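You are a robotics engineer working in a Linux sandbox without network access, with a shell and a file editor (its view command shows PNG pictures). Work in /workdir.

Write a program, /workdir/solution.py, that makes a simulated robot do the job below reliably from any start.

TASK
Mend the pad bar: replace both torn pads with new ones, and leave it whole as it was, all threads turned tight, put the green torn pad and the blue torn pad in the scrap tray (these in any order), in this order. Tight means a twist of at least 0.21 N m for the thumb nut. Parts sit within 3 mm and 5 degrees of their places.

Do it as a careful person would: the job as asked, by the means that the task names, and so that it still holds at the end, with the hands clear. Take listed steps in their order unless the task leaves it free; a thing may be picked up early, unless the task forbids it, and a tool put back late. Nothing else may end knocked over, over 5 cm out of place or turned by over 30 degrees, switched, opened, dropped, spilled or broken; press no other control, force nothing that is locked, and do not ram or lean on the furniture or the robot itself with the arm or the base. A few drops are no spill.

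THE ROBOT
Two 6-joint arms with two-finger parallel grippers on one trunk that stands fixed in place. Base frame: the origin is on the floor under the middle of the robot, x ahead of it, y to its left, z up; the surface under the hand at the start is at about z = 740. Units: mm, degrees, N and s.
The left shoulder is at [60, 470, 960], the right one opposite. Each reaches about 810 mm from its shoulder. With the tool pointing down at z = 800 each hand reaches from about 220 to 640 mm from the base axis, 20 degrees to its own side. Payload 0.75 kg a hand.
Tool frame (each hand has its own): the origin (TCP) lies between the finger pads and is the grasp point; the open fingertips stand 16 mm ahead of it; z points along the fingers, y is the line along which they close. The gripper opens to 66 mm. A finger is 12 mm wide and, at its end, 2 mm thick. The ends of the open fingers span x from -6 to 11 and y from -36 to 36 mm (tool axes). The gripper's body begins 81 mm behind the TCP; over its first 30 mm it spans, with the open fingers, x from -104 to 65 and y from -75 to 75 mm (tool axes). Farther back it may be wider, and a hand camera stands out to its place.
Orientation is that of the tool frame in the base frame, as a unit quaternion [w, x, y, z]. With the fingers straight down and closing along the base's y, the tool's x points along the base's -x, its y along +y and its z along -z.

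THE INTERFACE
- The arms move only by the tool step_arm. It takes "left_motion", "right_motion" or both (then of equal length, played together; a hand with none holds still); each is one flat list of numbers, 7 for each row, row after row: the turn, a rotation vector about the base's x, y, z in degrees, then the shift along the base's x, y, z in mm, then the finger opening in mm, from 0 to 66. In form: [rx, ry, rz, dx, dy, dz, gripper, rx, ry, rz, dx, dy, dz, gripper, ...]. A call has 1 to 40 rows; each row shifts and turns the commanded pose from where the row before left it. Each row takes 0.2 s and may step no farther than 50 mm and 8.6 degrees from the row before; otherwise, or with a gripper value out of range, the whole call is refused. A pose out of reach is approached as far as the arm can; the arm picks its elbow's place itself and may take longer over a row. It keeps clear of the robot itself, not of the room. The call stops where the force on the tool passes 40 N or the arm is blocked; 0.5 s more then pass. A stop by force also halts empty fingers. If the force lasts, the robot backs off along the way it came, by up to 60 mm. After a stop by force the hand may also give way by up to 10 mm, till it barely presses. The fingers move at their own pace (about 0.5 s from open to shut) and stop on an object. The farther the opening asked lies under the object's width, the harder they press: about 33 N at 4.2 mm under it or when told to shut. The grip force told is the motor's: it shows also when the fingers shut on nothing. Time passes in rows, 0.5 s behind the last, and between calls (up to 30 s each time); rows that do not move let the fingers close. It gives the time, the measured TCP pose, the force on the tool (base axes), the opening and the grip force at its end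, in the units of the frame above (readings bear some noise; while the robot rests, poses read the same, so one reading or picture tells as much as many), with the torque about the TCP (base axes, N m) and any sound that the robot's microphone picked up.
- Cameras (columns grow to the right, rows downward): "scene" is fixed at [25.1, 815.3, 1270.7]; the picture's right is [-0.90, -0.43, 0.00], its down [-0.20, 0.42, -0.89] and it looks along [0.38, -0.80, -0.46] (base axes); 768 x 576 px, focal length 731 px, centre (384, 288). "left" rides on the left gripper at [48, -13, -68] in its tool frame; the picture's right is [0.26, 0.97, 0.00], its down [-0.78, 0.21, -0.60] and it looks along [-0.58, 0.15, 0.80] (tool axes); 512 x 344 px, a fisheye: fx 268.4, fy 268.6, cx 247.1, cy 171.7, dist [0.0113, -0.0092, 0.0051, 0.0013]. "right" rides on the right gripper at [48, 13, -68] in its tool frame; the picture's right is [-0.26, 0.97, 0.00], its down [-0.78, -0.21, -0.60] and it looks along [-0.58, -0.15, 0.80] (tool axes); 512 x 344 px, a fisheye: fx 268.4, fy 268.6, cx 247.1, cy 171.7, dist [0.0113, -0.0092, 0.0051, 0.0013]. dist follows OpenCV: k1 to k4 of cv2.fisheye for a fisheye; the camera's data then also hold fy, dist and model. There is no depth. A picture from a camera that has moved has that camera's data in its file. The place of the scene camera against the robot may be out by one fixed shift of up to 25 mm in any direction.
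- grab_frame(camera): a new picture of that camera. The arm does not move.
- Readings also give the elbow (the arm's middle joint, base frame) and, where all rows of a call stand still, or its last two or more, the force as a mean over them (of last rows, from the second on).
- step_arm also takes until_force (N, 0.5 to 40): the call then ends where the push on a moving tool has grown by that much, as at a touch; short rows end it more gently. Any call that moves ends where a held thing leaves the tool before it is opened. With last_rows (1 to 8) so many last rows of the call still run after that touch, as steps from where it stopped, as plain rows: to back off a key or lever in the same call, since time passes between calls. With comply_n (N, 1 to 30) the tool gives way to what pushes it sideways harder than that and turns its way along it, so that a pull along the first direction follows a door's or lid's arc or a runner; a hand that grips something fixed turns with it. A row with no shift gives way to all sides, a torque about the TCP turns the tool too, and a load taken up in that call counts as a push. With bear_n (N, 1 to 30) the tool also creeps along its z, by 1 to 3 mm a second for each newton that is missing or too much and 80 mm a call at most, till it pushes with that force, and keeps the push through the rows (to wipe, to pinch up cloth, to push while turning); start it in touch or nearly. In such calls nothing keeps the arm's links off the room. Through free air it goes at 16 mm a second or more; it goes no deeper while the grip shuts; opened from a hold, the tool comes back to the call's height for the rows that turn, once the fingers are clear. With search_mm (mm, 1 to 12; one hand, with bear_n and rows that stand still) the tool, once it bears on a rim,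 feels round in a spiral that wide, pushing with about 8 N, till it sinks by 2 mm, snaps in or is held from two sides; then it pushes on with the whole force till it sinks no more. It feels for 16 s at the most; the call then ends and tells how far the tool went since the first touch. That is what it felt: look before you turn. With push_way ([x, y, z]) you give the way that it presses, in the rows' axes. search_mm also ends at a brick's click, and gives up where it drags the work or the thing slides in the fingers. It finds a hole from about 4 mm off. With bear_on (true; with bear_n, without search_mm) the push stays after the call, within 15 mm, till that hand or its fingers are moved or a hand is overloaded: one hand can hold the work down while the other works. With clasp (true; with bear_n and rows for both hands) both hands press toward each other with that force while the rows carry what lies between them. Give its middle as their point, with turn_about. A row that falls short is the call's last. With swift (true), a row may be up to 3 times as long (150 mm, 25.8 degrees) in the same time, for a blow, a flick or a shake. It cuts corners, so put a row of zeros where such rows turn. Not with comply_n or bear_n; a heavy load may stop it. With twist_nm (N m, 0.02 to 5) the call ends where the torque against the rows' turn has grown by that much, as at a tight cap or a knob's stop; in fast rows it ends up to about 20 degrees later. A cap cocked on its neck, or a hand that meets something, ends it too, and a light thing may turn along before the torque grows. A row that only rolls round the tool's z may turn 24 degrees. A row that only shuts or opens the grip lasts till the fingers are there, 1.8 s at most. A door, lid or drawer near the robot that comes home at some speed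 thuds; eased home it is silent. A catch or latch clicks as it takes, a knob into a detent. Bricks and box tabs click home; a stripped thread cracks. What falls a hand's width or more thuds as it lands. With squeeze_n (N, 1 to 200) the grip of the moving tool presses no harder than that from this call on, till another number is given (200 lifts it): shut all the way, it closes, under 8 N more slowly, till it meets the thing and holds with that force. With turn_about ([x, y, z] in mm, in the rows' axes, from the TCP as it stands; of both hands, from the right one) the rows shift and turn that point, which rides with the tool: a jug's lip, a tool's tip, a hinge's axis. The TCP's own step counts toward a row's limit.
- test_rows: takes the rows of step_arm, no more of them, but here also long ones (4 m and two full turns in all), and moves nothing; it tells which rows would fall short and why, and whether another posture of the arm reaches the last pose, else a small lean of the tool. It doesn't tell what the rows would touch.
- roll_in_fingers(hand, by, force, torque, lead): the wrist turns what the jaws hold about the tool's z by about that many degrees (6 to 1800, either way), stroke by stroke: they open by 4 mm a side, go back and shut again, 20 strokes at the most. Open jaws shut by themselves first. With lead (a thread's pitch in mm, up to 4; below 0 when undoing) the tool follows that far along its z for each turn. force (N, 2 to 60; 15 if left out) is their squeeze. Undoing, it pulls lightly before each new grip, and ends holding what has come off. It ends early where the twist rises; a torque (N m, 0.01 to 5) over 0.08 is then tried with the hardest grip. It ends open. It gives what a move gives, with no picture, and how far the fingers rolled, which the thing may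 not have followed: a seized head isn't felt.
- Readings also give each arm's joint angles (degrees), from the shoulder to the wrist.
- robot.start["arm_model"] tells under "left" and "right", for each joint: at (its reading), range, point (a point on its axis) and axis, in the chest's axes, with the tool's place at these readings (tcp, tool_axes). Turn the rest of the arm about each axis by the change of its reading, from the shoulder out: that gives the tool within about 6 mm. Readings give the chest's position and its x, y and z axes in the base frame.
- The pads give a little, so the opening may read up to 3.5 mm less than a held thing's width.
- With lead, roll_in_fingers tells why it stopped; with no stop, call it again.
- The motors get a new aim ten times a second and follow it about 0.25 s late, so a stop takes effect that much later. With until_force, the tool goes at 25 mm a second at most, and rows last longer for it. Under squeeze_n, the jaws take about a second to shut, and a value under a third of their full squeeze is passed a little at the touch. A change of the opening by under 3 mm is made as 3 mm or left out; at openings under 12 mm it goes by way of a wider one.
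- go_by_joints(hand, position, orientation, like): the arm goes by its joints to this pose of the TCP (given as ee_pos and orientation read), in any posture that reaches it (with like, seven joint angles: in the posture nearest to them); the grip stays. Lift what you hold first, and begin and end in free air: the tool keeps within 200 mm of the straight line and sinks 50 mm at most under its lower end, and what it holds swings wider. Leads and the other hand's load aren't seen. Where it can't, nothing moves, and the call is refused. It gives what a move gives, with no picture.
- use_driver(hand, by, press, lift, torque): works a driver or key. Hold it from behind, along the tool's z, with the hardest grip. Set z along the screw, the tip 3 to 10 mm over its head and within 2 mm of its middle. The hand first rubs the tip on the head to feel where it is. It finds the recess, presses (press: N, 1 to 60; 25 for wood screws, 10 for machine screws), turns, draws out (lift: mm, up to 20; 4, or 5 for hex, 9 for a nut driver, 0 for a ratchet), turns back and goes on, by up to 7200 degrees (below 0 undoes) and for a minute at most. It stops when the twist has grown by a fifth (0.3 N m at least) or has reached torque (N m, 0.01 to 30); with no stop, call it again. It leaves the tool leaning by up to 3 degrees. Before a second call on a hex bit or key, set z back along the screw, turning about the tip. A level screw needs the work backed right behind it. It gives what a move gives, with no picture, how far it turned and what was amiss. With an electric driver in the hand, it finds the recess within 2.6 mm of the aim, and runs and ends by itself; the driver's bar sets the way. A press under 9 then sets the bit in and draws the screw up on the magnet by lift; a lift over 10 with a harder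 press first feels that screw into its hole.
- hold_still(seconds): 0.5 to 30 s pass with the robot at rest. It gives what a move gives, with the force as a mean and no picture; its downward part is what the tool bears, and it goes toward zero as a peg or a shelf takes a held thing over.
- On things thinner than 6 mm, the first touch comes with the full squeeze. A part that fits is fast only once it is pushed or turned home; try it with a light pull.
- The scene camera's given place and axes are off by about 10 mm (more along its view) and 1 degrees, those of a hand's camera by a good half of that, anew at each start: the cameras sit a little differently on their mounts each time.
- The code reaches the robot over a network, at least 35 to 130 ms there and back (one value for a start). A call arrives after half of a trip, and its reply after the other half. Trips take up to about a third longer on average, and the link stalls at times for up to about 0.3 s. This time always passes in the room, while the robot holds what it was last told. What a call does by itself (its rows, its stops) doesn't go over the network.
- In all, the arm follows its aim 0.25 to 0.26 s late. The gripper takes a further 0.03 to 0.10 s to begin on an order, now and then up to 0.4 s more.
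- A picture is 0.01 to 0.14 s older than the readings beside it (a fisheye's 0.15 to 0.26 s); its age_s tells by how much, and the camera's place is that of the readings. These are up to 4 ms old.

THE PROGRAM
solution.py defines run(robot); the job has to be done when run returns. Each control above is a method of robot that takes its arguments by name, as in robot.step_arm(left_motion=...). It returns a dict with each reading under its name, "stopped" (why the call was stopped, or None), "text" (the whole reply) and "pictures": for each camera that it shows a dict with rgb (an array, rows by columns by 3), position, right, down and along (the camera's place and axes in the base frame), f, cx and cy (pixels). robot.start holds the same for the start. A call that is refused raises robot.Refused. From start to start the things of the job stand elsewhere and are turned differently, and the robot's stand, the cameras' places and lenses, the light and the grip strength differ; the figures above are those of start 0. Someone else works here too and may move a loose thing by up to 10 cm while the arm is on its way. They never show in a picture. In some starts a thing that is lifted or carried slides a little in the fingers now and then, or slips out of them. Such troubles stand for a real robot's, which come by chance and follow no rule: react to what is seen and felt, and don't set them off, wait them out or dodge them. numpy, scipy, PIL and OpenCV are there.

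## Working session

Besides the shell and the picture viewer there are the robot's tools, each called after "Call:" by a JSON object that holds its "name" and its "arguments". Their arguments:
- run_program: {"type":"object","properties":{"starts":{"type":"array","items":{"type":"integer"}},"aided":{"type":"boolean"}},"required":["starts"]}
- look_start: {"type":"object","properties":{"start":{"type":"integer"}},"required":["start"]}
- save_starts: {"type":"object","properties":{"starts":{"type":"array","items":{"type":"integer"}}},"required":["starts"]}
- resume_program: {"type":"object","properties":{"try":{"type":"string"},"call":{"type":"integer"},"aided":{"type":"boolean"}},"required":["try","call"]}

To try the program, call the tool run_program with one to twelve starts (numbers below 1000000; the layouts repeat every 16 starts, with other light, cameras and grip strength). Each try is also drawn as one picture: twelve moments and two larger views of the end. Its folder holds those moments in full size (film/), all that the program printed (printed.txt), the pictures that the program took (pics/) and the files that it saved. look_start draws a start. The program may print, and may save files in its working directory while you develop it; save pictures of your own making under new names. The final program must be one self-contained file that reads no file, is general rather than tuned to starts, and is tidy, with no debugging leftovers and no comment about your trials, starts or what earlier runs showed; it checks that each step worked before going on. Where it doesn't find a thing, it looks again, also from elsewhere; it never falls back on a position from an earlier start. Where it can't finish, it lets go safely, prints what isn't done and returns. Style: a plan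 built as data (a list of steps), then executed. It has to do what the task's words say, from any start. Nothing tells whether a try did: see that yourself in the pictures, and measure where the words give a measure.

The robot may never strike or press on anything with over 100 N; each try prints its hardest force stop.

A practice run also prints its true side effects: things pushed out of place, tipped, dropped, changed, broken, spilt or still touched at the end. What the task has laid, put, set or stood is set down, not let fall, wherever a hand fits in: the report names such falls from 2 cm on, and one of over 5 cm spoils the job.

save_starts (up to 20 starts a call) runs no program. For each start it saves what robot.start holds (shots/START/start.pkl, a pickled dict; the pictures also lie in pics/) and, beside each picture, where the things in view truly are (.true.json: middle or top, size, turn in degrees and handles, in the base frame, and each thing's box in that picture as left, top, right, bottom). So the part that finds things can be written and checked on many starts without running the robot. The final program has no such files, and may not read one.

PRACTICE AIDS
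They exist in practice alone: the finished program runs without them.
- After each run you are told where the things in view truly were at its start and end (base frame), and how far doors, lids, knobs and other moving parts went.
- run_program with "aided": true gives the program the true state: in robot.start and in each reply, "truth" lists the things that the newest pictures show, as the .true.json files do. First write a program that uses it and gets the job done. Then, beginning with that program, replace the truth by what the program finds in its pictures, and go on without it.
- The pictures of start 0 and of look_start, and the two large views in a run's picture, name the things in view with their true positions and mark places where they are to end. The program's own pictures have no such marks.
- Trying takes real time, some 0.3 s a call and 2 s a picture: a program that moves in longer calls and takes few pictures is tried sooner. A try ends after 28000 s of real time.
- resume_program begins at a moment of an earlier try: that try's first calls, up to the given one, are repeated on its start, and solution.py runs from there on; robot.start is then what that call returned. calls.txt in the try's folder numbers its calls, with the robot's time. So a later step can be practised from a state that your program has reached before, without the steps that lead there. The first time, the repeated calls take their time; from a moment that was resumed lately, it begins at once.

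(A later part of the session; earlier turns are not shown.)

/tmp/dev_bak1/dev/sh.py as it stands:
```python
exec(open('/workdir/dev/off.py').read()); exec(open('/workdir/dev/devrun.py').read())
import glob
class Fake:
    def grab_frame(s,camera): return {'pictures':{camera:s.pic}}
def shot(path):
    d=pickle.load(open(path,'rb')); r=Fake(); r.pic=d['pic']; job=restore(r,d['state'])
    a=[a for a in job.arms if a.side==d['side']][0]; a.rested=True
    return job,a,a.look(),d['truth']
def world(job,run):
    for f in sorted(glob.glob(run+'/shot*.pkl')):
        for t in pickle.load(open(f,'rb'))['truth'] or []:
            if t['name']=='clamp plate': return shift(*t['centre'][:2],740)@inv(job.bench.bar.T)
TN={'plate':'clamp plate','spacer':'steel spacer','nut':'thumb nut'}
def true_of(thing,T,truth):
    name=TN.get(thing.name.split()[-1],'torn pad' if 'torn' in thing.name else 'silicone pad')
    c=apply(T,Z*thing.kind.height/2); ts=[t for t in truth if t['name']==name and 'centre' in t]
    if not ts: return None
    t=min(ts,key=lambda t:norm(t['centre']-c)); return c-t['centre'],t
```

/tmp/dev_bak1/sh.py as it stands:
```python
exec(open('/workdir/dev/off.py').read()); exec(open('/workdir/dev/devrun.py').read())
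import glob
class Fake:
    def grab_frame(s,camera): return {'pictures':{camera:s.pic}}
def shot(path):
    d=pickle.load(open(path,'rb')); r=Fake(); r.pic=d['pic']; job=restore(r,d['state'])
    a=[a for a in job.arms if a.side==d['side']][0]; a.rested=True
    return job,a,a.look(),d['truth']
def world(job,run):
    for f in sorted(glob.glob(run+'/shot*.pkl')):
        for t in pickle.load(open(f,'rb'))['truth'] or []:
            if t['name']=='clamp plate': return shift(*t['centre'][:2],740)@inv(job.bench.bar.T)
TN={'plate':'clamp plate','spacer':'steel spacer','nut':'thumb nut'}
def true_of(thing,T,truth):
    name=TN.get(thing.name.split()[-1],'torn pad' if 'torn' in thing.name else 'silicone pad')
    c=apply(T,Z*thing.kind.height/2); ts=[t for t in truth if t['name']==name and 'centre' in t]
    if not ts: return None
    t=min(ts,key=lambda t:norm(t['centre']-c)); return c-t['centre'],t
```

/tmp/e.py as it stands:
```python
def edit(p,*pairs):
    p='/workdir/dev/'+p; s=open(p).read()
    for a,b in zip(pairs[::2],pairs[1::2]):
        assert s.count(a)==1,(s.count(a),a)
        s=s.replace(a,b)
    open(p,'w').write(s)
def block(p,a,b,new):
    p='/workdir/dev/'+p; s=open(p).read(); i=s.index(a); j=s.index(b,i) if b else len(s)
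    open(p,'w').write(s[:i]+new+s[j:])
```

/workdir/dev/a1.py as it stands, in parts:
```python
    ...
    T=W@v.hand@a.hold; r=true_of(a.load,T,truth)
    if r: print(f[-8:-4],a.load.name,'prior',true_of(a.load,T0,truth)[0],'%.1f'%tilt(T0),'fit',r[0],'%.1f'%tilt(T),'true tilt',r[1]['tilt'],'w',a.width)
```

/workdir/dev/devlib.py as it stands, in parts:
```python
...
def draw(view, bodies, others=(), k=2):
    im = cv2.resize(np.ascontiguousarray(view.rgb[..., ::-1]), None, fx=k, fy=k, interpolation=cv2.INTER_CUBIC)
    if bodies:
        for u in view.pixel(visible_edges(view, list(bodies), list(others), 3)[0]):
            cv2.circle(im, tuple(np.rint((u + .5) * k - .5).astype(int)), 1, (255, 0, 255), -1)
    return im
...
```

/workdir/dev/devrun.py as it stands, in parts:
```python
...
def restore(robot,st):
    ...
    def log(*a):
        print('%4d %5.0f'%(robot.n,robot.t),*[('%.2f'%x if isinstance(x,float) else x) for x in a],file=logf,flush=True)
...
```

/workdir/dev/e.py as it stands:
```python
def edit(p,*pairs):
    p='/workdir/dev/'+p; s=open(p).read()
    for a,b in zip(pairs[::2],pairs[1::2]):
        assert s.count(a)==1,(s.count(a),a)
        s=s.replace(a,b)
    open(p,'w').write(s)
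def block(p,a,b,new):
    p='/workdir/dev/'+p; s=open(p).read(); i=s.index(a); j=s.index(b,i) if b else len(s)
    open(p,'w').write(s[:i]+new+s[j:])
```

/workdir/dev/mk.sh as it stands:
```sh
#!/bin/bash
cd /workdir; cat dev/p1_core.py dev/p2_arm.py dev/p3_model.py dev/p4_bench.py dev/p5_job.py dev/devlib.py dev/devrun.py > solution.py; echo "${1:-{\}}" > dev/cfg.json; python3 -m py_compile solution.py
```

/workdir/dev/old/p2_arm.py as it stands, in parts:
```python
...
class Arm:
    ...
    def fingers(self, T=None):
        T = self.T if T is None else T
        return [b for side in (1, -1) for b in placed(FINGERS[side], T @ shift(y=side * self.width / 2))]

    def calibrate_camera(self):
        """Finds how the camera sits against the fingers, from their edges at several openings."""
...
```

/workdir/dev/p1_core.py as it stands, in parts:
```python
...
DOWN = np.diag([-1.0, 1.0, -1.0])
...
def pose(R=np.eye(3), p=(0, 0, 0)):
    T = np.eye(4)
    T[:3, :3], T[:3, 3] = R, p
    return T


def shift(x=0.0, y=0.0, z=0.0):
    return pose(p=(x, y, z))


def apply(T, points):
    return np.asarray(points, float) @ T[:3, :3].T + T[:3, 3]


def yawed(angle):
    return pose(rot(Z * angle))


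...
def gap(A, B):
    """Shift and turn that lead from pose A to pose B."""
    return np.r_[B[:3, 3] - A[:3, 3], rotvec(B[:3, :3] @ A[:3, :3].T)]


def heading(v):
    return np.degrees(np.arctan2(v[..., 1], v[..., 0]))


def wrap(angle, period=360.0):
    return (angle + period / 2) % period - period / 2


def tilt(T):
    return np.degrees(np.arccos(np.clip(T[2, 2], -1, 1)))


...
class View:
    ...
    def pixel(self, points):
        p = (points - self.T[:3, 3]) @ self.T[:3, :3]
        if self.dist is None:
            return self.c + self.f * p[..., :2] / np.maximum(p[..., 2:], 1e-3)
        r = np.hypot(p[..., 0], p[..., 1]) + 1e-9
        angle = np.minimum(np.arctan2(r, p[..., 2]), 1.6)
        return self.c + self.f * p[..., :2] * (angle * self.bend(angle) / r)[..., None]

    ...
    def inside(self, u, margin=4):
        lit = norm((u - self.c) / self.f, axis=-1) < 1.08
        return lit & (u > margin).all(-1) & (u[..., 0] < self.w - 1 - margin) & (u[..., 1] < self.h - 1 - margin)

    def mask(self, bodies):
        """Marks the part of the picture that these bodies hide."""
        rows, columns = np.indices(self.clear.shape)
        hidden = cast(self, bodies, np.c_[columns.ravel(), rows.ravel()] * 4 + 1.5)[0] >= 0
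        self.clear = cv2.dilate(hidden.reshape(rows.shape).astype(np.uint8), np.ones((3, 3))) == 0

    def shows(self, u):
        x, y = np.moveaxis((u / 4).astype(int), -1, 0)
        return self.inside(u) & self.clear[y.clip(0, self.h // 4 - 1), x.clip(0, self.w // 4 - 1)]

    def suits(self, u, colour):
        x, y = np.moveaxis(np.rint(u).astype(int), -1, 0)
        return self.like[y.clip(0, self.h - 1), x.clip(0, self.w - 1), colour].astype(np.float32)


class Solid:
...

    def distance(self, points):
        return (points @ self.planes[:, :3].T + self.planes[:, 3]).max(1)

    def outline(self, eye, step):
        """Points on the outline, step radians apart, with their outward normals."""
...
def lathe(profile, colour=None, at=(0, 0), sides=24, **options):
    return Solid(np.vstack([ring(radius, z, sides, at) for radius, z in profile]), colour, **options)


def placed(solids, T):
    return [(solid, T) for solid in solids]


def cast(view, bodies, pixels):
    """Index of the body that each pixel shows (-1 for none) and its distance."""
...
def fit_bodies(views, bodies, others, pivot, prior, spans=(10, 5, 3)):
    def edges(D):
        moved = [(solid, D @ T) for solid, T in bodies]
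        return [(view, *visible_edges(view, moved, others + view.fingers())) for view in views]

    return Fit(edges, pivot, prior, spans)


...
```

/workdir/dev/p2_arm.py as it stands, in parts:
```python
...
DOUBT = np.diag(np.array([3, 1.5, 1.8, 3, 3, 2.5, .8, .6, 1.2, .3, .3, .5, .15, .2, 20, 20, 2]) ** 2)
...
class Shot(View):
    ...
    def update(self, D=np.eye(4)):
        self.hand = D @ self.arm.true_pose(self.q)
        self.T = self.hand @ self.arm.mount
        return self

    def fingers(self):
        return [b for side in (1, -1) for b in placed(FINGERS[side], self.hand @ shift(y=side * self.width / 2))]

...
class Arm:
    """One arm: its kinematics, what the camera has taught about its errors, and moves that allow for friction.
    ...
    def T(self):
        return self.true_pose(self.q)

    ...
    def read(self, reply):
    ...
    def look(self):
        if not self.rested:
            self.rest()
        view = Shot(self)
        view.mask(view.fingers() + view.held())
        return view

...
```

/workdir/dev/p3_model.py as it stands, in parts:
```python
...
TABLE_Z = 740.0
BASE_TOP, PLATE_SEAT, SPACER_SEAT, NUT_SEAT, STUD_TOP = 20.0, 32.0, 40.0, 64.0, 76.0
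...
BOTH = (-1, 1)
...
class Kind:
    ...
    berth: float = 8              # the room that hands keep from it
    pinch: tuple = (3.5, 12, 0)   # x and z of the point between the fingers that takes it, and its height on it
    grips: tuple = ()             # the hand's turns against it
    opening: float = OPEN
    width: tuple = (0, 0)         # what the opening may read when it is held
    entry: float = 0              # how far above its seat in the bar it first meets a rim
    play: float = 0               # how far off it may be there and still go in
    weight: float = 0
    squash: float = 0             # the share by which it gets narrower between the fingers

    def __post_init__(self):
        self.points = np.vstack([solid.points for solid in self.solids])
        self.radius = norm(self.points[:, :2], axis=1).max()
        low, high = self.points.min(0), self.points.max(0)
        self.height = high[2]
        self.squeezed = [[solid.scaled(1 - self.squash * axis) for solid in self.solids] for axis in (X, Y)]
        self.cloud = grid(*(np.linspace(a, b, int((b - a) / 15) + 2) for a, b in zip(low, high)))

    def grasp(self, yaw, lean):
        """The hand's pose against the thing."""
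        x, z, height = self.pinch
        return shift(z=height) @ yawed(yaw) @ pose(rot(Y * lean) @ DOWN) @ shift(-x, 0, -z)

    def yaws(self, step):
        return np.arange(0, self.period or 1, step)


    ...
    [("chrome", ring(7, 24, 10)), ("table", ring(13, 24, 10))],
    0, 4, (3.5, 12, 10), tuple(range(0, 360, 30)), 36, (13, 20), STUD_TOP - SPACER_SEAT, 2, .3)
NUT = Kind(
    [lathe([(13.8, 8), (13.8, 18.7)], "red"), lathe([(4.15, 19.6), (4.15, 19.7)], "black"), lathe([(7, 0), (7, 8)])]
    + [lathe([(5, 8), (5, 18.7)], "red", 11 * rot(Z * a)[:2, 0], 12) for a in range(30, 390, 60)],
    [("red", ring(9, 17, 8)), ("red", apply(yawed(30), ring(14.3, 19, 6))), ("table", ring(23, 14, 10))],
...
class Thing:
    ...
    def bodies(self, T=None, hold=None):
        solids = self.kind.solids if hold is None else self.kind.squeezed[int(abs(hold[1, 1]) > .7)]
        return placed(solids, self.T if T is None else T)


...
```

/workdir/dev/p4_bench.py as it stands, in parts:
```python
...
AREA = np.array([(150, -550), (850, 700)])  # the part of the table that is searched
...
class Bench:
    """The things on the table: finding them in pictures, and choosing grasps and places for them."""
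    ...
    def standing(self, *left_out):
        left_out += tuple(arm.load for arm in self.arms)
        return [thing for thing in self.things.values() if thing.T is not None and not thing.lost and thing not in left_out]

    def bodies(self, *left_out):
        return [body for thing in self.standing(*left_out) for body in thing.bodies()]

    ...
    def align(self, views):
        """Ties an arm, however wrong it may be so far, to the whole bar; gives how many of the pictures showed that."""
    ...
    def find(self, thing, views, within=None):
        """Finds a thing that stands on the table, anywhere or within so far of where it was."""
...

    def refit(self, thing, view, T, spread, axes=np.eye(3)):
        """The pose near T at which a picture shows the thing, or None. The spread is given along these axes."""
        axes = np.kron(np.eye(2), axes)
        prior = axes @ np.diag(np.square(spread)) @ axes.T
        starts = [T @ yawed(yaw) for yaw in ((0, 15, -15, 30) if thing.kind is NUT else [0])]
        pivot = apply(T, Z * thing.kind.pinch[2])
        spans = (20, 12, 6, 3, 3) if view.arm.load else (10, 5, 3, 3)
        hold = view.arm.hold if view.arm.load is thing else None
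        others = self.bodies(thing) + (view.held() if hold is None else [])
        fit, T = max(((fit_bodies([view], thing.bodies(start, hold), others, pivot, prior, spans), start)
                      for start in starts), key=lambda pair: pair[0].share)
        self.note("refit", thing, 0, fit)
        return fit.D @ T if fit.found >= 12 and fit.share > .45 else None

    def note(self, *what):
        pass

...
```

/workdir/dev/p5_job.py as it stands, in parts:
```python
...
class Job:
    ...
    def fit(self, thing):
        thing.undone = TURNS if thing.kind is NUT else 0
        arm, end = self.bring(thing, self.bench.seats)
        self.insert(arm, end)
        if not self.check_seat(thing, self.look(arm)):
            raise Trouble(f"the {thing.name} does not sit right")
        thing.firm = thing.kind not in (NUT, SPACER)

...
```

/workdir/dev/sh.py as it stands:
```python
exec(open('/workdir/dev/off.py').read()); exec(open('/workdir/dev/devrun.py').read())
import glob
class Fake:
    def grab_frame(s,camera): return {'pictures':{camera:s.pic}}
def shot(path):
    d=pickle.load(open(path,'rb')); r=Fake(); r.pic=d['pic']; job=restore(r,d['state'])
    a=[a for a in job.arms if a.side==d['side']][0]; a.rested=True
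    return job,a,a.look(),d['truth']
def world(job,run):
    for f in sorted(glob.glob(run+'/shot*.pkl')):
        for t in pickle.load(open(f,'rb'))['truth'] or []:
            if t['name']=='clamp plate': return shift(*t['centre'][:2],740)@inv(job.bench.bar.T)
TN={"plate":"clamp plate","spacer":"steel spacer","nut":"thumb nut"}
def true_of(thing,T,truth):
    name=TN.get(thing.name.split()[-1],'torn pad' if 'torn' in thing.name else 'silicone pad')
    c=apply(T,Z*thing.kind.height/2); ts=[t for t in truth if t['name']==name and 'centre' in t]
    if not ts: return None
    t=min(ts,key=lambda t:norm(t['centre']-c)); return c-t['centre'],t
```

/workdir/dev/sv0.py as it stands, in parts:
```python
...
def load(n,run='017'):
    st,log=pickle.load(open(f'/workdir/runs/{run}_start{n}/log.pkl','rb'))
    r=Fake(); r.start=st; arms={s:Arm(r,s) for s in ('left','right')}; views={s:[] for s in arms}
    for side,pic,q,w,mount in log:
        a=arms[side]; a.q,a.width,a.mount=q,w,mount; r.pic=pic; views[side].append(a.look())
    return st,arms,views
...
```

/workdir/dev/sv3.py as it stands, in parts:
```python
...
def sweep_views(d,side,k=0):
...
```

```bash
cd /workdir; cat dev/sv3.py; python3 dev/sv3.py show runs/047_start88 left; ls -t *.png dev/*.png /tmp/*.png 2>/dev/null | head -3
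```

```text
exec(open('/workdir/dev/sh.py').read())
def sweep_views(d,side,k=0):
    fs=sorted(glob.glob(d+'/shot*.pkl')); R=[]
    for f in fs[:70]:
        r=pickle.load(open(f,'rb'))
        if r['state']['step']==0 and r['side']==side: R.append(r)
    q=lambda r:[a['q'] for a in r['state']['arms'] if a['side']==side][0]
    i=[i for i,r in enumerate(R) if abs(q(r)-LOOKOUTS[0]).max()<3][k]; R=R[i:i+6]
    fake=Fake(); job=restore(fake,R[-1]['state']); a=[a for a in job.arms if a.side==side][0]; views=[]
    for r in R: fake.pic=r['pic']; a.q=q(r); a.rested=True; views.append(a.look())
    return job,a,views
if __name__=='__main__' and len(sys.argv)>1 and sys.argv[1]=='show':
    job,a,views=sweep_views('/workdir/runs/'+sys.argv[2],sys.argv[3]); b=job.bench
    for v in views: T,s=search([v],BASE.marks,*AREA,TABLE_Z,range(-45,46,3),4); print(T[:2,3],heading(T[:3,0]),s)
    print(b.align(views),a.errors)
    ims=[draw(v.update(),b.landmarks(v)[0],v.fingers(),1) for v in views]; cv2.imwrite('/tmp/g.png',np.vstack([np.hstack(ims[:3]),np.hstack(ims[3:])]))
/tmp/g.png
/tmp/a.png
/tmp/m.pngTraceback (most recent call last):
  File "/workdir/dev/sv3.py", line 13, in <module>
    job,a,views=sweep_views('/workdir/runs/'+sys.argv[2],sys.argv[3]); b=job.bench
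                ~~~~~~~~~~~^^^^^^^^^^^^^^^^^^^^^^^^^^^^^^^^^^^^^^^^^^
  File "/workdir/dev/sv3.py", line 8, in sweep_views
    i=[i for i,r in enumerate(R) if abs(q(r)-LOOKOUTS[0]).max()<3][k]; R=R[i:i+6]
      ~~~~~~~~~~~~~~~~~~~~~~~~~~~~~~~~~~~~~~~~~~~~~~~~~~~~~~~~~~~~^^^
IndexError: list index out of range
```

```bash
cd /workdir; python3 dev/sv3.py show 047_start88 left
```

```text
[510. 210.] -9.0 0.57073009497695
[282. 422.] -6.000000000000001 0.39453975858500556
[534. 186.] -9.0 0.5618984289643616
[546. 162.] -6.000000000000001 0.5958581975391224
[562. 166.] -6.000000000000001 0.5086359748224655
[562. 182.] -6.000000000000001 0.6637748768931103Traceback (most recent call last):
  File "/workdir/dev/sv3.py", line 15, in <module>
    print(b.align(views),a.errors)
          ~~~~~~~^^^^^^^
  File "<string>", line 105, in align
  File "<string>", line 105, in <genexpr>
  File "<string>", line 79, in localise
  File "<string>", line 222, in localise
AttributeError: 'Arm' object has no attribute 'note'
```

View /tmp/g.png

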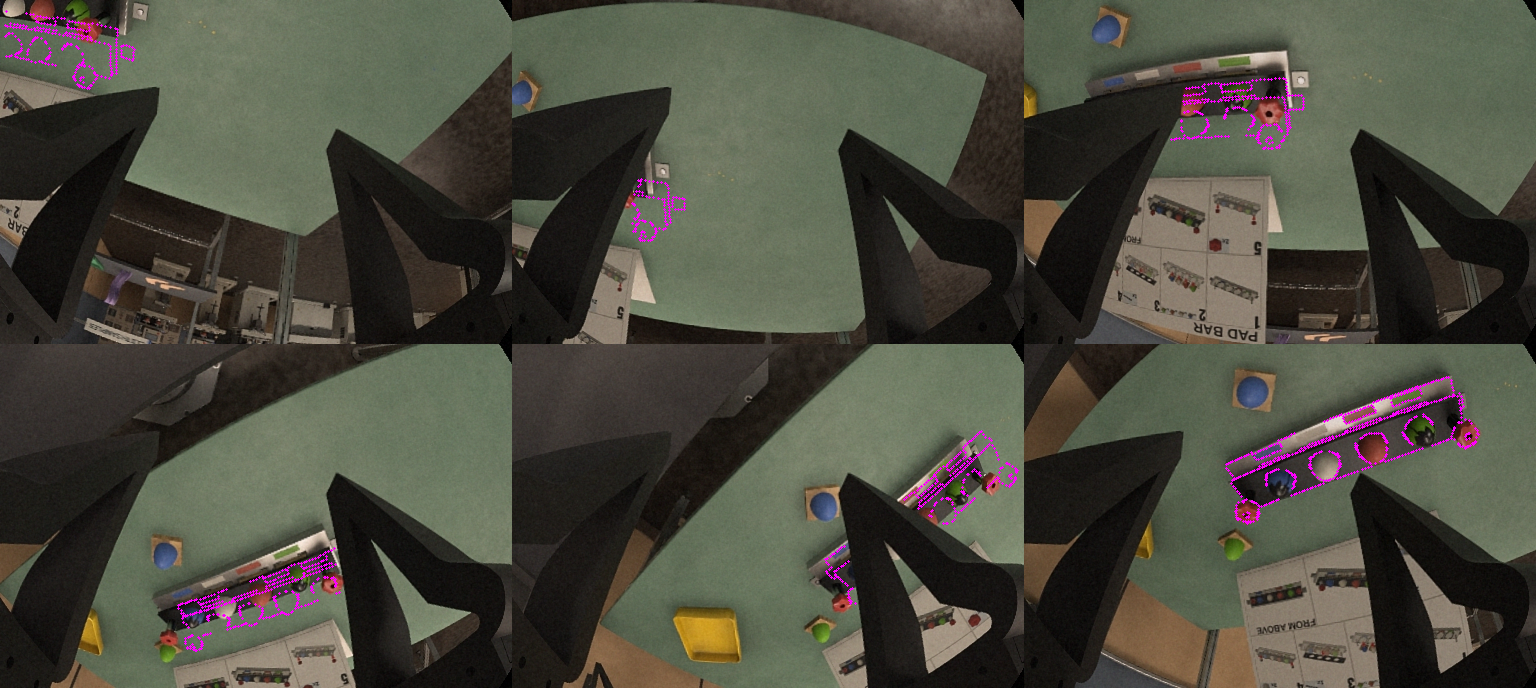

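```bash
cd /workdir; cat > dev/sv5.py <<'E'
exec(open('/workdir/dev/sv3.py').read().split("if __name__")[0])
Arm.note=lambda *a:None
job,a,views=sweep_views('/workdir/runs/'+sys.argv[1],'left'); a.errors,a.doubt=np.zeros(17),DOUBT
b=Bench(job.arms); print(b.align(views)); b.note=lambda w,t,s,fit: print(w,s,fit.found,fit.share)
L=b.things['leaflet']; b.find(L,views); print(L.T)
ims=[draw(v.update(),b.bodies(),v.fingers(),1) for v in views]; cv2.imwrite('/tmp/g.png',np.vstack([np.hstack(ims[:3]),np.hstack(ims[3:])]))
E
python3 dev/sv5.py 047_start88
```

```text
6
find 0.664343204747239 34 0.12927756653992395
[[  0.08   1.     0.   812.81]
 [ -1.     0.08   0.   339.93]
 [  0.     0.     1.   740.  ]
 [  0.     0.     0.     1.  ]]
```

View /tmp/g.png

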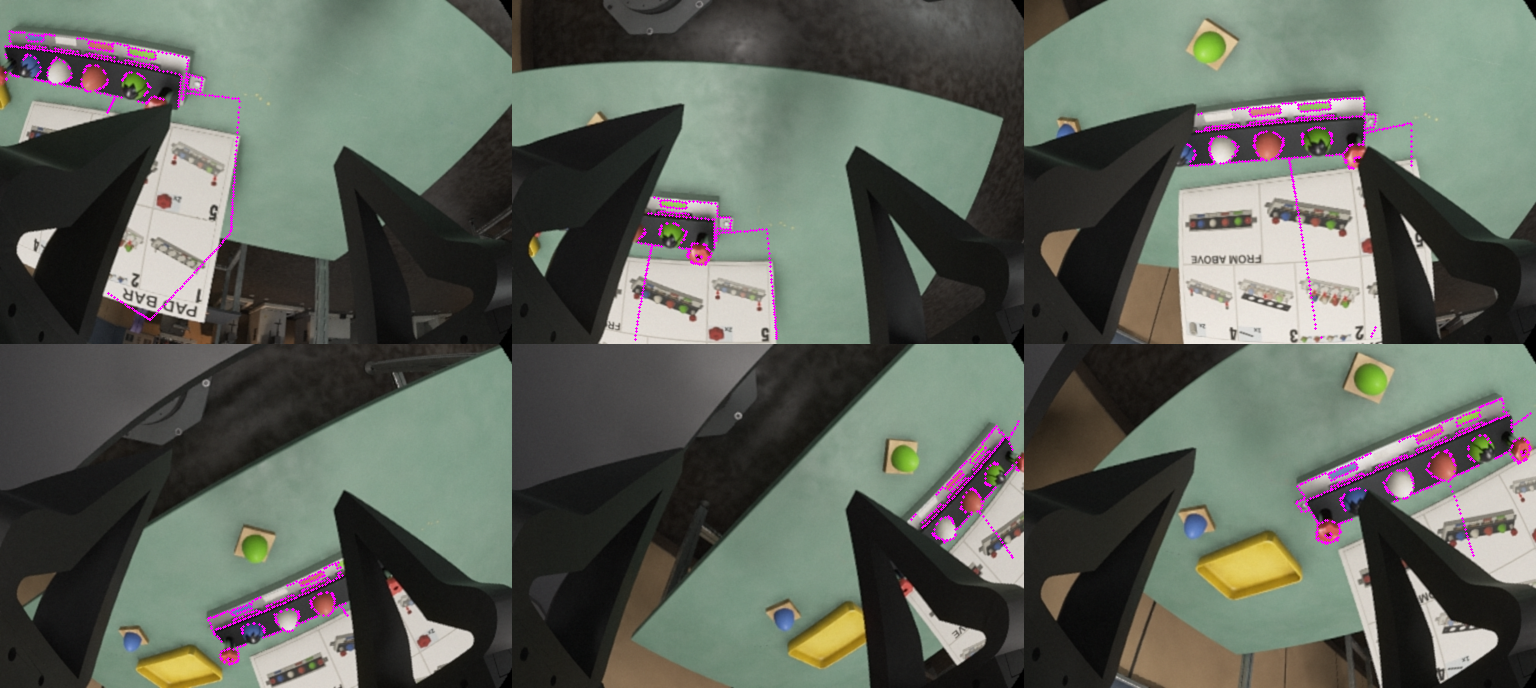

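```bash
cd /workdir; grep -h DROP runs/047_start87/log.txt; python3 - <<'E'
import pickle,glob,json
import numpy as np
d=pickle.load(open(sorted(glob.glob('/workdir/runs/047_start87/shot*.pkl'))[-1],'rb'))
for t in d['truth']: print({k:v for k,v in t.items() if k not in('box',)})
ys=set()
for f in glob.glob('/workdir/shots/*/pics/*.true.json')+glob.glob('/workdir/shots/*/*.true.json'):
    j=json.load(open(f)); j=j if isinstance(j,list) else j.get('things',[])
    for t in j:
        if 'leaflet' in t['name']: ys.add((round(t['centre'][0]),round(t['centre'][1]),t['yaw']))
print(sorted(ys))
E
```

```text
 340   602 DROP left spacer | 325 328 331 334 337 340
 372   656 DROP left nut | 357 360 363 366 369 372
 404   708 DROP torn green pad | 389 392 395 398 401 404
 436   761 DROP right nut | 421 424 427 430 433 436
 468   814 DROP right spacer | 453 456 459 462 465 468
 501   888 DROP torn blue pad | 486 489 492 495 498 501
 533   943 DROP plate | 518 521 524 527 530 533
{'name': 'silicone pad', 'centre': [329.0, -267.0, 763.0], 'size': [48.0, 48.0, 46.0], 'yaw': 145.0, 'tilt': 0, 'foot_top_z': [740.0, 786.0]}
{'name': 'silicone pad', 'centre': [385.0, 181.0, 783.0], 'size': [48.0, 48.0, 46.0], 'yaw': -90.0, 'tilt': 0, 'foot_top_z': [760.0, 806.0]}
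{'name': 'silicone pad', 'centre': [386.0, 118.0, 783.0], 'size': [48.0, 48.0, 46.0], 'yaw': -90.0, 'tilt': 0, 'foot_top_z': [760.0, 806.0]}
{'name': 'silicone pad', 'centre': [303.0, 79.0, 763.0], 'size': [48.0, 48.0, 46.0], 'yaw': -158.0, 'tilt': 0, 'foot_top_z': [740.0, 786.0]}
{'name': 'clamp plate', 'centre': [318.0, 257.0, 759.0], 'size': [316.0, 54.0, 8.0], 'yaw': -86.0, 'tilt': 19, 'foot_top_z': [740.0, 777.0]}
{'name': 'steel spacer', 'centre': [359.0, 363.0, 749.0], 'size': [18.0, 17.0, 24.0], 'yaw': -29.0, 'tilt': 90, 'foot_top_z': [737.0, 760.0]}
{'name': 'steel spacer', 'centre': [262.0, 256.0, 749.0], 'size': [18.0, 17.0, 24.0], 'yaw': -54.0, 'tilt': 90, 'foot_top_z': [736.0, 761.0]}
{'name': 'thumb nut', 'centre': [461.0, 577.0, 749.0], 'size': [31.0, 31.0, 19.0], 'yaw': 120.0, 'tilt': 0, 'foot_top_z': [740.0, 759.0]}
{'name': 'thumb nut', 'centre': [416.0, 252.0, 776.0], 'size': [31.0, 31.0, 19.0], 'yaw': -15.0, 'tilt': 90, 'foot_top_z': [760.0, 791.0]}
{'name': 'torn pad', 'centre': [361.0, 540.0, 763.0], 'size': [48.0, 48.0, 46.0], 'yaw': -87.0, 'tilt': 0, 'foot_top_z': [740.0, 786.0]}
{'name': 'torn pad', 'centre': [265.0, 229.0, 757.0], 'size': [48.0, 48.0, 46.0], 'yaw': -86.0, 'tilt': 114, 'foot_top_z': [726.0, 789.0]}
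{'name': 'scrap tray', 'top': [460.0, -175.0, 744.0], 'size': [164.0, 114.0], 'yaw': -90.0}
{'name': 'pad bar leaflet', 'centre': [595.0, 259.0, 873.0], 'size': [420.0, 193.0, 265.0], 'yaw': -87.0, 'tilt': 0, 'foot_top_z': [740.0, 1005.0]}
{'name': 'scrap tray', 'centre': [460.0, -175.0, 755.0], 'size': [170.0, 120.0, 30.0], 'yaw': -90.0, 'tilt': 0, 'foot_top_z': [740.0, 770.0]}
[(541, 173, -90.0), (595, 259, -87.0), (597, 158, -88.0), (602, 115, -81.0), (606, 173, -92.0), (650, 185, -73.0), (654, 307, -74.0), (663, 50, -91.0), (668, 259, -86.0), (678, 56, -80.0), (684, 183, -79.0), (690, 265, -88.0)]
```

```bash
cd /workdir; cat > dev/dd.py <<'E'
exec(open('/workdir/dev/sh.py').read())
Arm.note=lambda *a:None
def drops(runs='047*'):
    for d in sorted(glob.glob('/workdir/runs/'+runs)):
        for l in open(d+'/log.txt'):
            if 'DROP' in l:
                name,ns=l.split('DROP')[1].split('|'); yield d,name.strip(),[int(n) for n in ns.split()]
def load(d,name,ns):
    R=[pickle.load(open(f'{d}/shot{n:04d}.pkl','rb')) for n in ns]
    fake=Fake(); job=restore(fake,R[-1]['state']); a=[a for a in job.arms if a.side==R[-1]['side']][0]; views=[]
    for r in R:
        st=[x for x in r['state']['arms'] if x['side']==a.side][0]; fake.pic=r['pic']; a.q=st['q']; a.rested=True; views.append(a.look())
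    t=job.things[name]; t.lost=True; W=world(job,d)
    tn=TN.get(name.split()[-1],'torn pad'); c=[x for r in R for x in r['truth'] if x['name']==tn and 'centre' in x]
    c=[x for x in c if all(norm((apply(inv(W),x['centre'])-o.T[:3,3])[:2])>8 for o in job.bench.standing() if o.name.split()[-1]==name.split()[-1])]
    tr=min(c,key=lambda x:norm(apply(inv(W),x['centre'])-t.T[:3,3])) if c else None
    return job,t,views,tr and {**tr,'c':apply(inv(W),tr['centre']),'yaw':tr['yaw']-heading(W[:3,0])}
if __name__=='__main__' and len(sys.argv)>1 and sys.argv[1]=='crops':
    rows=[]
    for d,name,ns in drops():
        if sys.argv[2] in name and len(ns)==6:
            job,t,views,tr=load(d,name,ns); ims=[]
            for v in views[3:]:
                im=cv2.getRectSubPix(np.ascontiguousarray(v.rgb[...,::-1]),(64,64),tuple(float(x) for x in v.pixel(tr['c']))); ims.append(cv2.resize(im,(160,160),interpolation=cv2.INTER_CUBIC))
            r=np.hstack(ims); cv2.putText(r,f"{d[-2:]} {tr['tilt']} z{tr['c'][2]:.0f}",(2,12),0,.45,(0,255,255),1); rows.append(r)
    rows+=[rows[0]*0]*(-len(rows)%3); cv2.imwrite('/tmp/g.png',np.vstack([np.hstack(rows[i:i+3]) for i in range(0,len(rows),3)]))
E
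python3 dev/dd.py crops spacer; cp /tmp/g.png /tmp/a.png; python3 dev/dd.py crops nut
```

```text
(no output)
```

View /tmp/a.png

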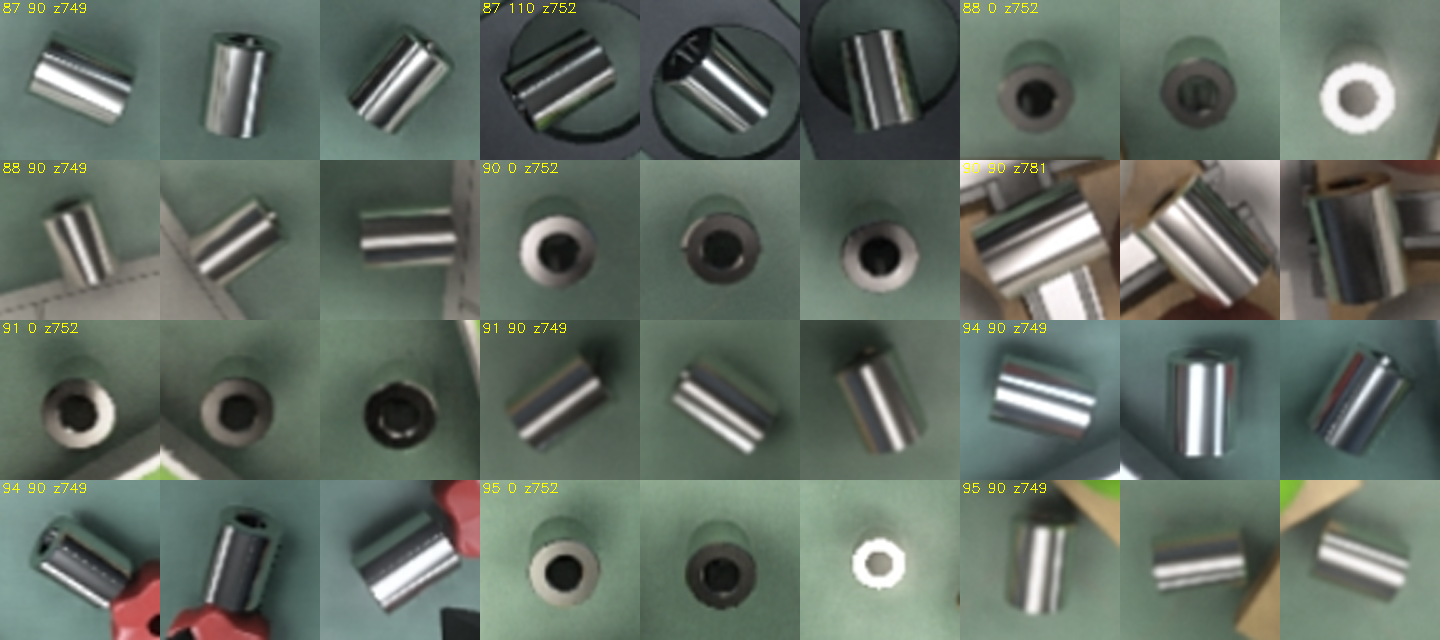

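View /tmp/g.png

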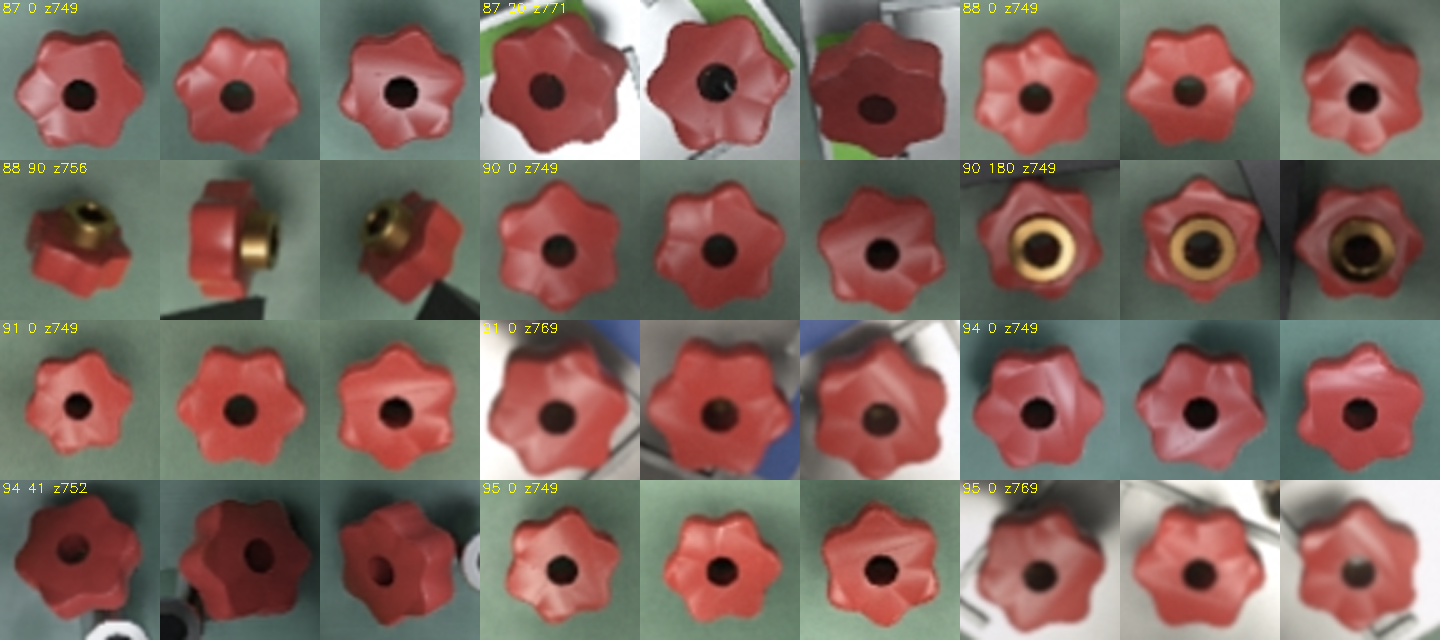

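```bash
cd /workdir; git -C /workdir status >/dev/null 2>&1; mkdir -p dev/bak && cp dev/p[1-5]*.py dev/bak/; cat > /tmp/ed.py <<'E'
exec(open('/workdir/dev/e.py').read())
s=open('/workdir/dev/p1_core.py').read().rstrip('\n')
s+='''


def votes(views, cells, colours, bodies):
    """For each of a thing's colours and each point in space, how far the pictures speak for it or against it."""
    total = np.zeros((len(colours), len(cells)), np.float32)
    known = np.array([solid.colour for solid, _ in bodies] + [-1])
    for view in views:
        u = view.pixel(cells)
        who, depth = (view.coarse(chart.reshape(view.clear.shape), u) for chart in cast(view, bodies, view.lattice()))
        shown = view.shows(u) & (norm(cells - view.T[:3, 3], axis=1) < depth + 3)
        like = np.array([np.minimum(view.suits(u, colour), np.where(known[who] == colour, .4, 1)) for colour in colours])
        vote = np.maximum(like, np.minimum(like.max(0), .4)) - .4
        total += shown * np.where(vote < 0, 3 * vote, vote) / len(views)
    return total


def climb(score, poses, levers, rng):
    """The poses after each has been nudged toward a better score, the best first. The levers scale their turns."""
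    best = score(poses)
    for size in np.geomspace(12, .5, 150):
        steps = rng.normal(0, size, (len(poses), 6)) * (rng.random((len(poses), 6)) < .5)
        tried = poses.copy()
        tried[:, :3, :3] = poses[:, :3, :3] @ Rotation.from_rotvec(steps[:, 3:] / levers).as_matrix()
        tried[:, :3, 3] += steps[:, :3]
        scores = score(tried)
        poses[scores > best], best = tried[scores > best], np.maximum(scores, best)
    return poses[np.argsort(-best)]
'''
open('/workdir/dev/p1_core.py','w').write(s)
edit('p1_core.py','''    def mask(self, bodies):
        """Marks the part of the picture that these bodies hide."""
        rows, columns = np.indices(self.clear.shape)
        hidden = cast(self, bodies, np.c_[columns.ravel(), rows.ravel()] * 4 + 1.5)[0] >= 0
        self.clear = cv2.dilate(hidden.reshape(rows.shape).astype(np.uint8), np.ones((3, 3))) == 0

    def shows(self, u):
        x, y = np.moveaxis((u / 4).astype(int), -1, 0)
        return self.inside(u) & self.clear[y.clip(0, self.h // 4 - 1), x.clip(0, self.w // 4 - 1)]
''','''    def lattice(self):
        """Every fourth pixel of every fourth row."""
        return np.indices(self.clear.shape).reshape(2, -1).T[:, ::-1] * 4 + 1.5

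    def coarse(self, chart, u):
        x, y = np.moveaxis((u / 4).astype(int), -1, 0)
        return chart[y.clip(0, self.h // 4 - 1), x.clip(0, self.w // 4 - 1)]

    def mask(self, bodies):
        """Marks the part of the picture that these bodies hide."""
        hidden = cast(self, bodies, self.lattice())[0].reshape(self.clear.shape) >= 0
        self.clear = cv2.dilate(hidden.astype(np.uint8), np.ones((3, 3))) == 0

    def shows(self, u):
        return self.inside(u) & self.coarse(self.clear, u)
''','''    def distance(self, points):
        return (points @ self.planes[:, :3].T + self.planes[:, 3]).max(1)
''','''    def distance(self, points):
        return np.max([(points @ self.planes[:, :3].T + self.planes[:, 3]).max(1)]
                      + [radius - norm(points[:, :2] - (0, y), axis=1) for y, radius in self.bores], 0)
''')
edit('p3_model.py','''    squash: float = 0             # the share by which it gets narrower between the fingers
''','''    squash: float = 0             # the share by which it gets narrower between the fingers
    toppled: list = None          # its solids as they show when it lies on its side, if they differ
''','''    def grasp(self, yaw, lean):''','''    def skin(self, rng):
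        """About a hundred points just under its surface, by colour."""
        points, skin = rng.uniform(self.cloud[0], self.cloud[-1], (3000, 3)), {}
        for solid in self.toppled or self.solids:
            if solid.tint not in (None, "any"):
                skin[solid.colour] = skin.get(solid.colour, False) | (abs(solid.distance(points) + 2) < 1)
        return {colour: points[under][:120 // len(skin)] for colour, under in skin.items() if under.sum() > 20}

    def grasp(self, yaw, lean):''',
'''STUD_TOP - SPACER_SEAT, 2, .3)''','''STUD_TOP - SPACER_SEAT, 2, .3,
    toppled=[lathe([(8.4, .3), (8.4, 23.7)], "chrome")])''',
'''lathe([(4.15, 19.6), (4.15, 19.7)], "black"), lathe([(7, 0), (7, 8)])]''','''lathe([(4.15, 19.6), (4.15, 19.7)], "black"),
     lathe([(7, 0), (7, 8)], "wood", traced=False)]''',
'''        solids = self.kind.solids if hold is None else self.kind.squeezed[int(abs(hold[1, 1]) > .7)]
        return placed(solids, self.T if T is None else T)
''','''        T = self.T if T is None else T
        solids = self.kind.solids if hold is None else self.kind.squeezed[int(abs(hold[1, 1]) > .7)]
        return placed(self.kind.toppled if self.kind.toppled and tilt(T) > 45 else solids, T)
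''')
edit('p4_bench.py','''    def refit(self, thing, view, T''','''    def discover(self, thing, views, within=None):
        """Finds a thing that may lie anyhow and on anything, from pictures taken from several sides."""
        kind, rng, others = thing.kind, np.random.default_rng(0), self.bodies(thing)
        middle = Z * kind.height / 2
        low, high = AREA if within is None else apply(thing.T, middle)[:2] + np.c_[list(BOTH)] * (within + kind.radius)
        low, high = np.r_[low, TABLE_Z - 4], np.r_[high, TABLE_Z + STUD_TOP + kind.radius / 2 + 10]
        step = np.cbrt(np.prod(high - low) / 5e5)
        cells = np.stack(np.meshgrid(*(np.arange(a, b, step) for a, b in zip(low, high)), indexing="ij"), -1)
        shape, cells, skin = cells.shape[:3], cells.reshape(-1, 3), kind.skin(rng)
        tallies = votes([view.update() for view in views], cells, list(skin), others)
        tallies[:, cells[:, 2] < TABLE_Z - step / 2] = -1

        def score(poses):
            total = -poses[:, 2, 3] / 1000
            for tally, points in zip(tallies, skin.values()):
                at = np.rint(((points - middle) @ poses[:, :3, :3].transpose(0, 2, 1) + poses[:, None, :3, 3] - low) / step)
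                at = np.ravel_multi_index(np.moveaxis(at.astype(int), -1, 0), shape, mode="clip")
                total = total + tally[at].mean(1) / len(skin)
            return total

        poses = np.tile(np.eye(4), (20000, 1, 1))
        poses[:, :3, :3] = Rotation.from_quat(rng.normal(size=(len(poses), 4))).as_matrix()
        odds = np.maximum(tallies.max(0), 1e-3).astype(float) ** 4
        poses[:, :3, 3] = rng.choice(cells, len(poses), p=odds / odds.sum())
        size = kind.cloud[-1] - middle
        poses = climb(score, poses[np.argsort(-score(poses))[:300]], np.sqrt(size @ size - size ** 2), rng) @ shift(*-middle)
        fits = []
        while len(poses) and len(fits) < 6:
            T = kind.nearest(poses[0], thing.T)
            poses = poses[[norm(gap(T, kind.nearest(other, T)) / np.repeat([5, 15], 3)) > 1 for other in poses]]
            turn = np.degrees(3 / norm(size))
            fit = fit_bodies(views, thing.bodies(T), others, apply(T, middle), [3, 3, 3] + [turn + 3] * 3, (6, 4, 3, 3))
            fits.append((fit, fit.D @ T))
            self.note("  guess", thing, float(score(np.array([T @ shift(*middle)]))[0] + T[2, 3] / 1000), fit)
        fit, T = max(fits, key=lambda pair: pair[0].found * pair[0].share)
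        self.note("discover", thing, 0, fit)
        return T if fit.found >= 15 and fit.share > .4 else None

    def refit(self, thing, view, T''')
edit('p3_model.py','''    def yaws(self, step):''','''    def nearest(self, T, like):
        """Of the poses in which it looks as at T, the one that is most upright and turned most like another."""
        if len(self.solids) == 1 or self.toppled:
            T = max(T, T @ pose(DOWN, Z * self.height), key=lambda flip: flip[2, 2] + .1 * flip[:3, 2] @ like[:3, 2])
        R = T[:3, :3].T @ like[:3, :3]
        turn = np.degrees(np.arctan2(R[1, 0] - R[0, 1], R[0, 0] + R[1, 1]))
        return T @ yawed(turn - wrap(turn, self.period) if self.period else turn)

    def yaws(self, step):''')
E
python3 /tmp/ed.py; cat > dev/d2.py <<'E'
exec(open('/workdir/dev/dd.py').read().split("if __name__")[0])
rows=[]
for d,name,ns in drops():
    if sys.argv[1] in name and len(ns)==6:
        job,t,views,tr=load(d,name,ns); b=job.bench; rec=[]; b.note=lambda w,t,s,f: rec.append('%.2f:%d/%.2f'%(s,f.found,f.share)); t0=time.time()
        T0=t.T; t.T=shift(40,-40)@t.T; T1=b.discover(t,views[:3],150); r1=rec[-1]; rec.clear()
        e=lambda T:'None' if T is None else '%s tilt %.0f'%(np.round(apply(T,Z*t.kind.height/2)-tr['c'],1),tilt(T))
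        t.T=T0 if T1 is None else T1; T=b.discover(t,views,20)
        print(d[-2:],name,'true tilt',tr['tilt'],'z %.0f'%tr['c'][2],'|',e(T1),r1[5:],'|',e(T),' '.join(rec),'%.1fs'%(time.time()-t0),flush=True)
        ims=[]; n=400 if name=='plate' else 130 if 'pad' in name else 80
        for v in views[3:]:
            im=draw(v,t.bodies(T) if T is not None else [],b.bodies(t)+v.fingers(),2); ims.append(cv2.resize(cv2.getRectSubPix(im,(2*n,2*n),tuple(2*float(x) for x in v.pixel(tr['c']))),(260,260) if n>300 else (160,160),interpolation=cv2.INTER_AREA))
        r=np.hstack(ims); cv2.putText(r,f"{d[-2:]} {tr['tilt']} z{tr['c'][2]:.0f}",(2,12),0,.45,(0,255,255),1); rows.append(r)
k=2 if name=='plate' and sys.argv[1]=='plate' else 3
rows+=[rows[0]*0]*(-len(rows)%k); cv2.imwrite(f'/tmp/g_{sys.argv[1]}.png',np.vstack([np.hstack(rows[i:i+k]) for i in range(0,len(rows),k)]))
E
(python3 dev/d2.py plate & python3 dev/d2.py nut > /tmp/o2; wait; cat /tmp/o2)
```

```text
87 plate true tilt 19 z 759 | [-0.4  0.1 -0.6] tilt 19 549/0.86 | [-0.5  0.6  0.3] tilt 19 0.22:1260/0.85 0.21:1266/0.85 0.21:1252/0.84 0.21:1256/0.85 0.21:272/0.27 0.16:121/0.13 0.00:1266/0.85 7.2s
88 plate true tilt 165 z 751 | [26.1 21.6 25.3] tilt 86 184/0.51 | [-0.6  0.2 -0.2] tilt 16 0.20:1189/0.83 0.21:1187/0.83 0.13:5/0.04 0.15:0/0.00 0.15:96/0.28 0.14:6/0.04 0.00:1189/0.83 6.1s
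91 plate true tilt 22 z 754 | [-0.1 -0.3 -0.7] tilt 20 447/0.72 | [-0.3 -0.3 -0.1] tilt 21 0.20:1121/0.72 0.19:1134/0.74 0.20:1150/0.74 0.20:1133/0.73 0.13:1129/0.73 0.12:1148/0.74 0.00:1150/0.74 7.9s
94 plate true tilt 65 z 790 | [-5.3 16.7 -2.3] tilt 78 396/0.70 | [-0.4  1.5  1. ] tilt 66 0.15:747/0.64 0.19:1010/0.81 0.19:786/0.66 0.20:660/0.64 0.21:557/0.51 0.20:574/0.52 0.00:1010/0.81 8.6s
95 plate true tilt 0 z 744 | [-104.8   86.3   12.1] tilt 34 62/0.50 | [-96.7  93.8   9.8] tilt 51 0.08:178/0.41 0.10:243/0.55 0.14:89/0.17 0.14:74/0.14 0.15:231/0.42 0.14:222/0.41 0.00:243/0.55 6.8s
87 left nut true tilt 0 z 749 | [2.  0.3 1.8] tilt 16 77/0.64 | [ 1.7 -0.4  4.2] tilt 29 0.22:157/0.53 0.23:178/0.57 0.18:84/0.34 0.19:133/0.45 0.24:75/0.42 0.23:170/0.56 0.00:178/0.57 6.1s
87 right nut true tilt 20 z 771 | [-1.7 -0.6 -0.3] tilt 35 75/0.57 | [-1.1  0.8  1.1] tilt 30 0.21:139/0.45 0.19:161/0.52 0.18:49/0.26 0.21:63/0.21 0.20:117/0.38 0.19:148/0.47 0.00:161/0.52 6.9s
88 left nut true tilt 0 z 749 | [ 0.5 -0.5  0.7] tilt 14 76/0.62 | [ 1.9 -0.3  1.2] tilt 6 0.24:183/0.61 0.23:126/0.42 0.23:82/0.36 0.24:152/0.52 0.25:54/0.26 0.23:95/0.48 0.00:183/0.61 6.9s
88 right nut true tilt 90 z 756 | [-2.2 -6.8 -8.1] tilt 82 25/0.54 | [ 0.2 -0.2 -0.5] tilt 89 0.29:57/0.51 0.29:117/0.88 0.29:51/0.41 0.30:45/0.45 0.29:55/0.47 0.30:117/0.87 0.00:117/0.88 6.2s
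90 left nut true tilt 0 z 749 | [ 0.8 -2.2  1.3] tilt 34 68/0.67 | [ 1.1 -1.   1.4] tilt 11 0.18:94/0.37 0.24:154/0.55 0.18:142/0.52 0.22:137/0.52 0.23:189/0.76 0.21:76/0.29 0.00:189/0.76 6.2s
90 right nut true tilt 180 z 749 | None 19/0.35 | None -0.08:0/0.00 -0.03:0/0.00 -0.08:0/0.00 -0.07:0/0.00 -0.08:0/0.00 -0.05:0/0.00 0.00:0/0.00 5.5s
91 left nut true tilt 0 z 749 | [ 1.2 -0.6  0.3] tilt 42 73/0.55 | [-0.5 -0.7  7.7] tilt 174 0.14:49/0.30 0.20:158/0.54 0.19:152/0.51 0.21:179/0.75 0.21:165/0.57 0.22:184/0.65 0.00:179/0.75 4.5s
91 right nut true tilt 0 z 769 | [ 0.5 -0.9  6.3] tilt 175 89/0.72 | [ 0.5 -0.7  7.4] tilt 175 0.20:77/0.34 0.23:178/0.70 0.23:123/0.53 0.23:175/0.68 0.20:138/0.56 0.21:200/0.74 0.00:200/0.74 4.6s
94 left nut true tilt 0 z 749 | [1.7 1.8 1.4] tilt 38 56/0.60 | [0.1 0.3 8.2] tilt 175 0.18:47/0.21 0.22:158/0.68 0.21:119/0.50 0.23:147/0.61 0.22:175/0.71 0.23:137/0.61 0.00:175/0.71 4.8s
94 right nut true tilt 41 z 752 | [-1.7 -3.4  4.1] tilt 130 35/0.70 | None 0.17:35/0.23 0.18:46/0.29 0.15:44/0.30 0.18:43/0.29 0.18:43/0.31 0.19:48/0.31 0.00:48/0.31 5.0s
95 left nut true tilt 0 z 749 | [-0.4  0.6  0.3] tilt 2 87/0.74 | [0.  0.4 0.5] tilt 3 0.22:215/0.76 0.23:69/0.36 0.22:76/0.28 0.19:61/0.31 0.20:59/0.31 0.22:156/0.54 0.00:215/0.76 5.3s
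95 right nut true tilt 0 z 769 | [-1.3  0.5  0.5] tilt 23 86/0.76 | [-0.5  0.   0.5] tilt 9 0.23:178/0.68 0.24:181/0.68 0.21:137/0.53 0.19:66/0.36 0.22:197/0.78 0.26:125/0.48 0.00:197/0.78 4.5s
```

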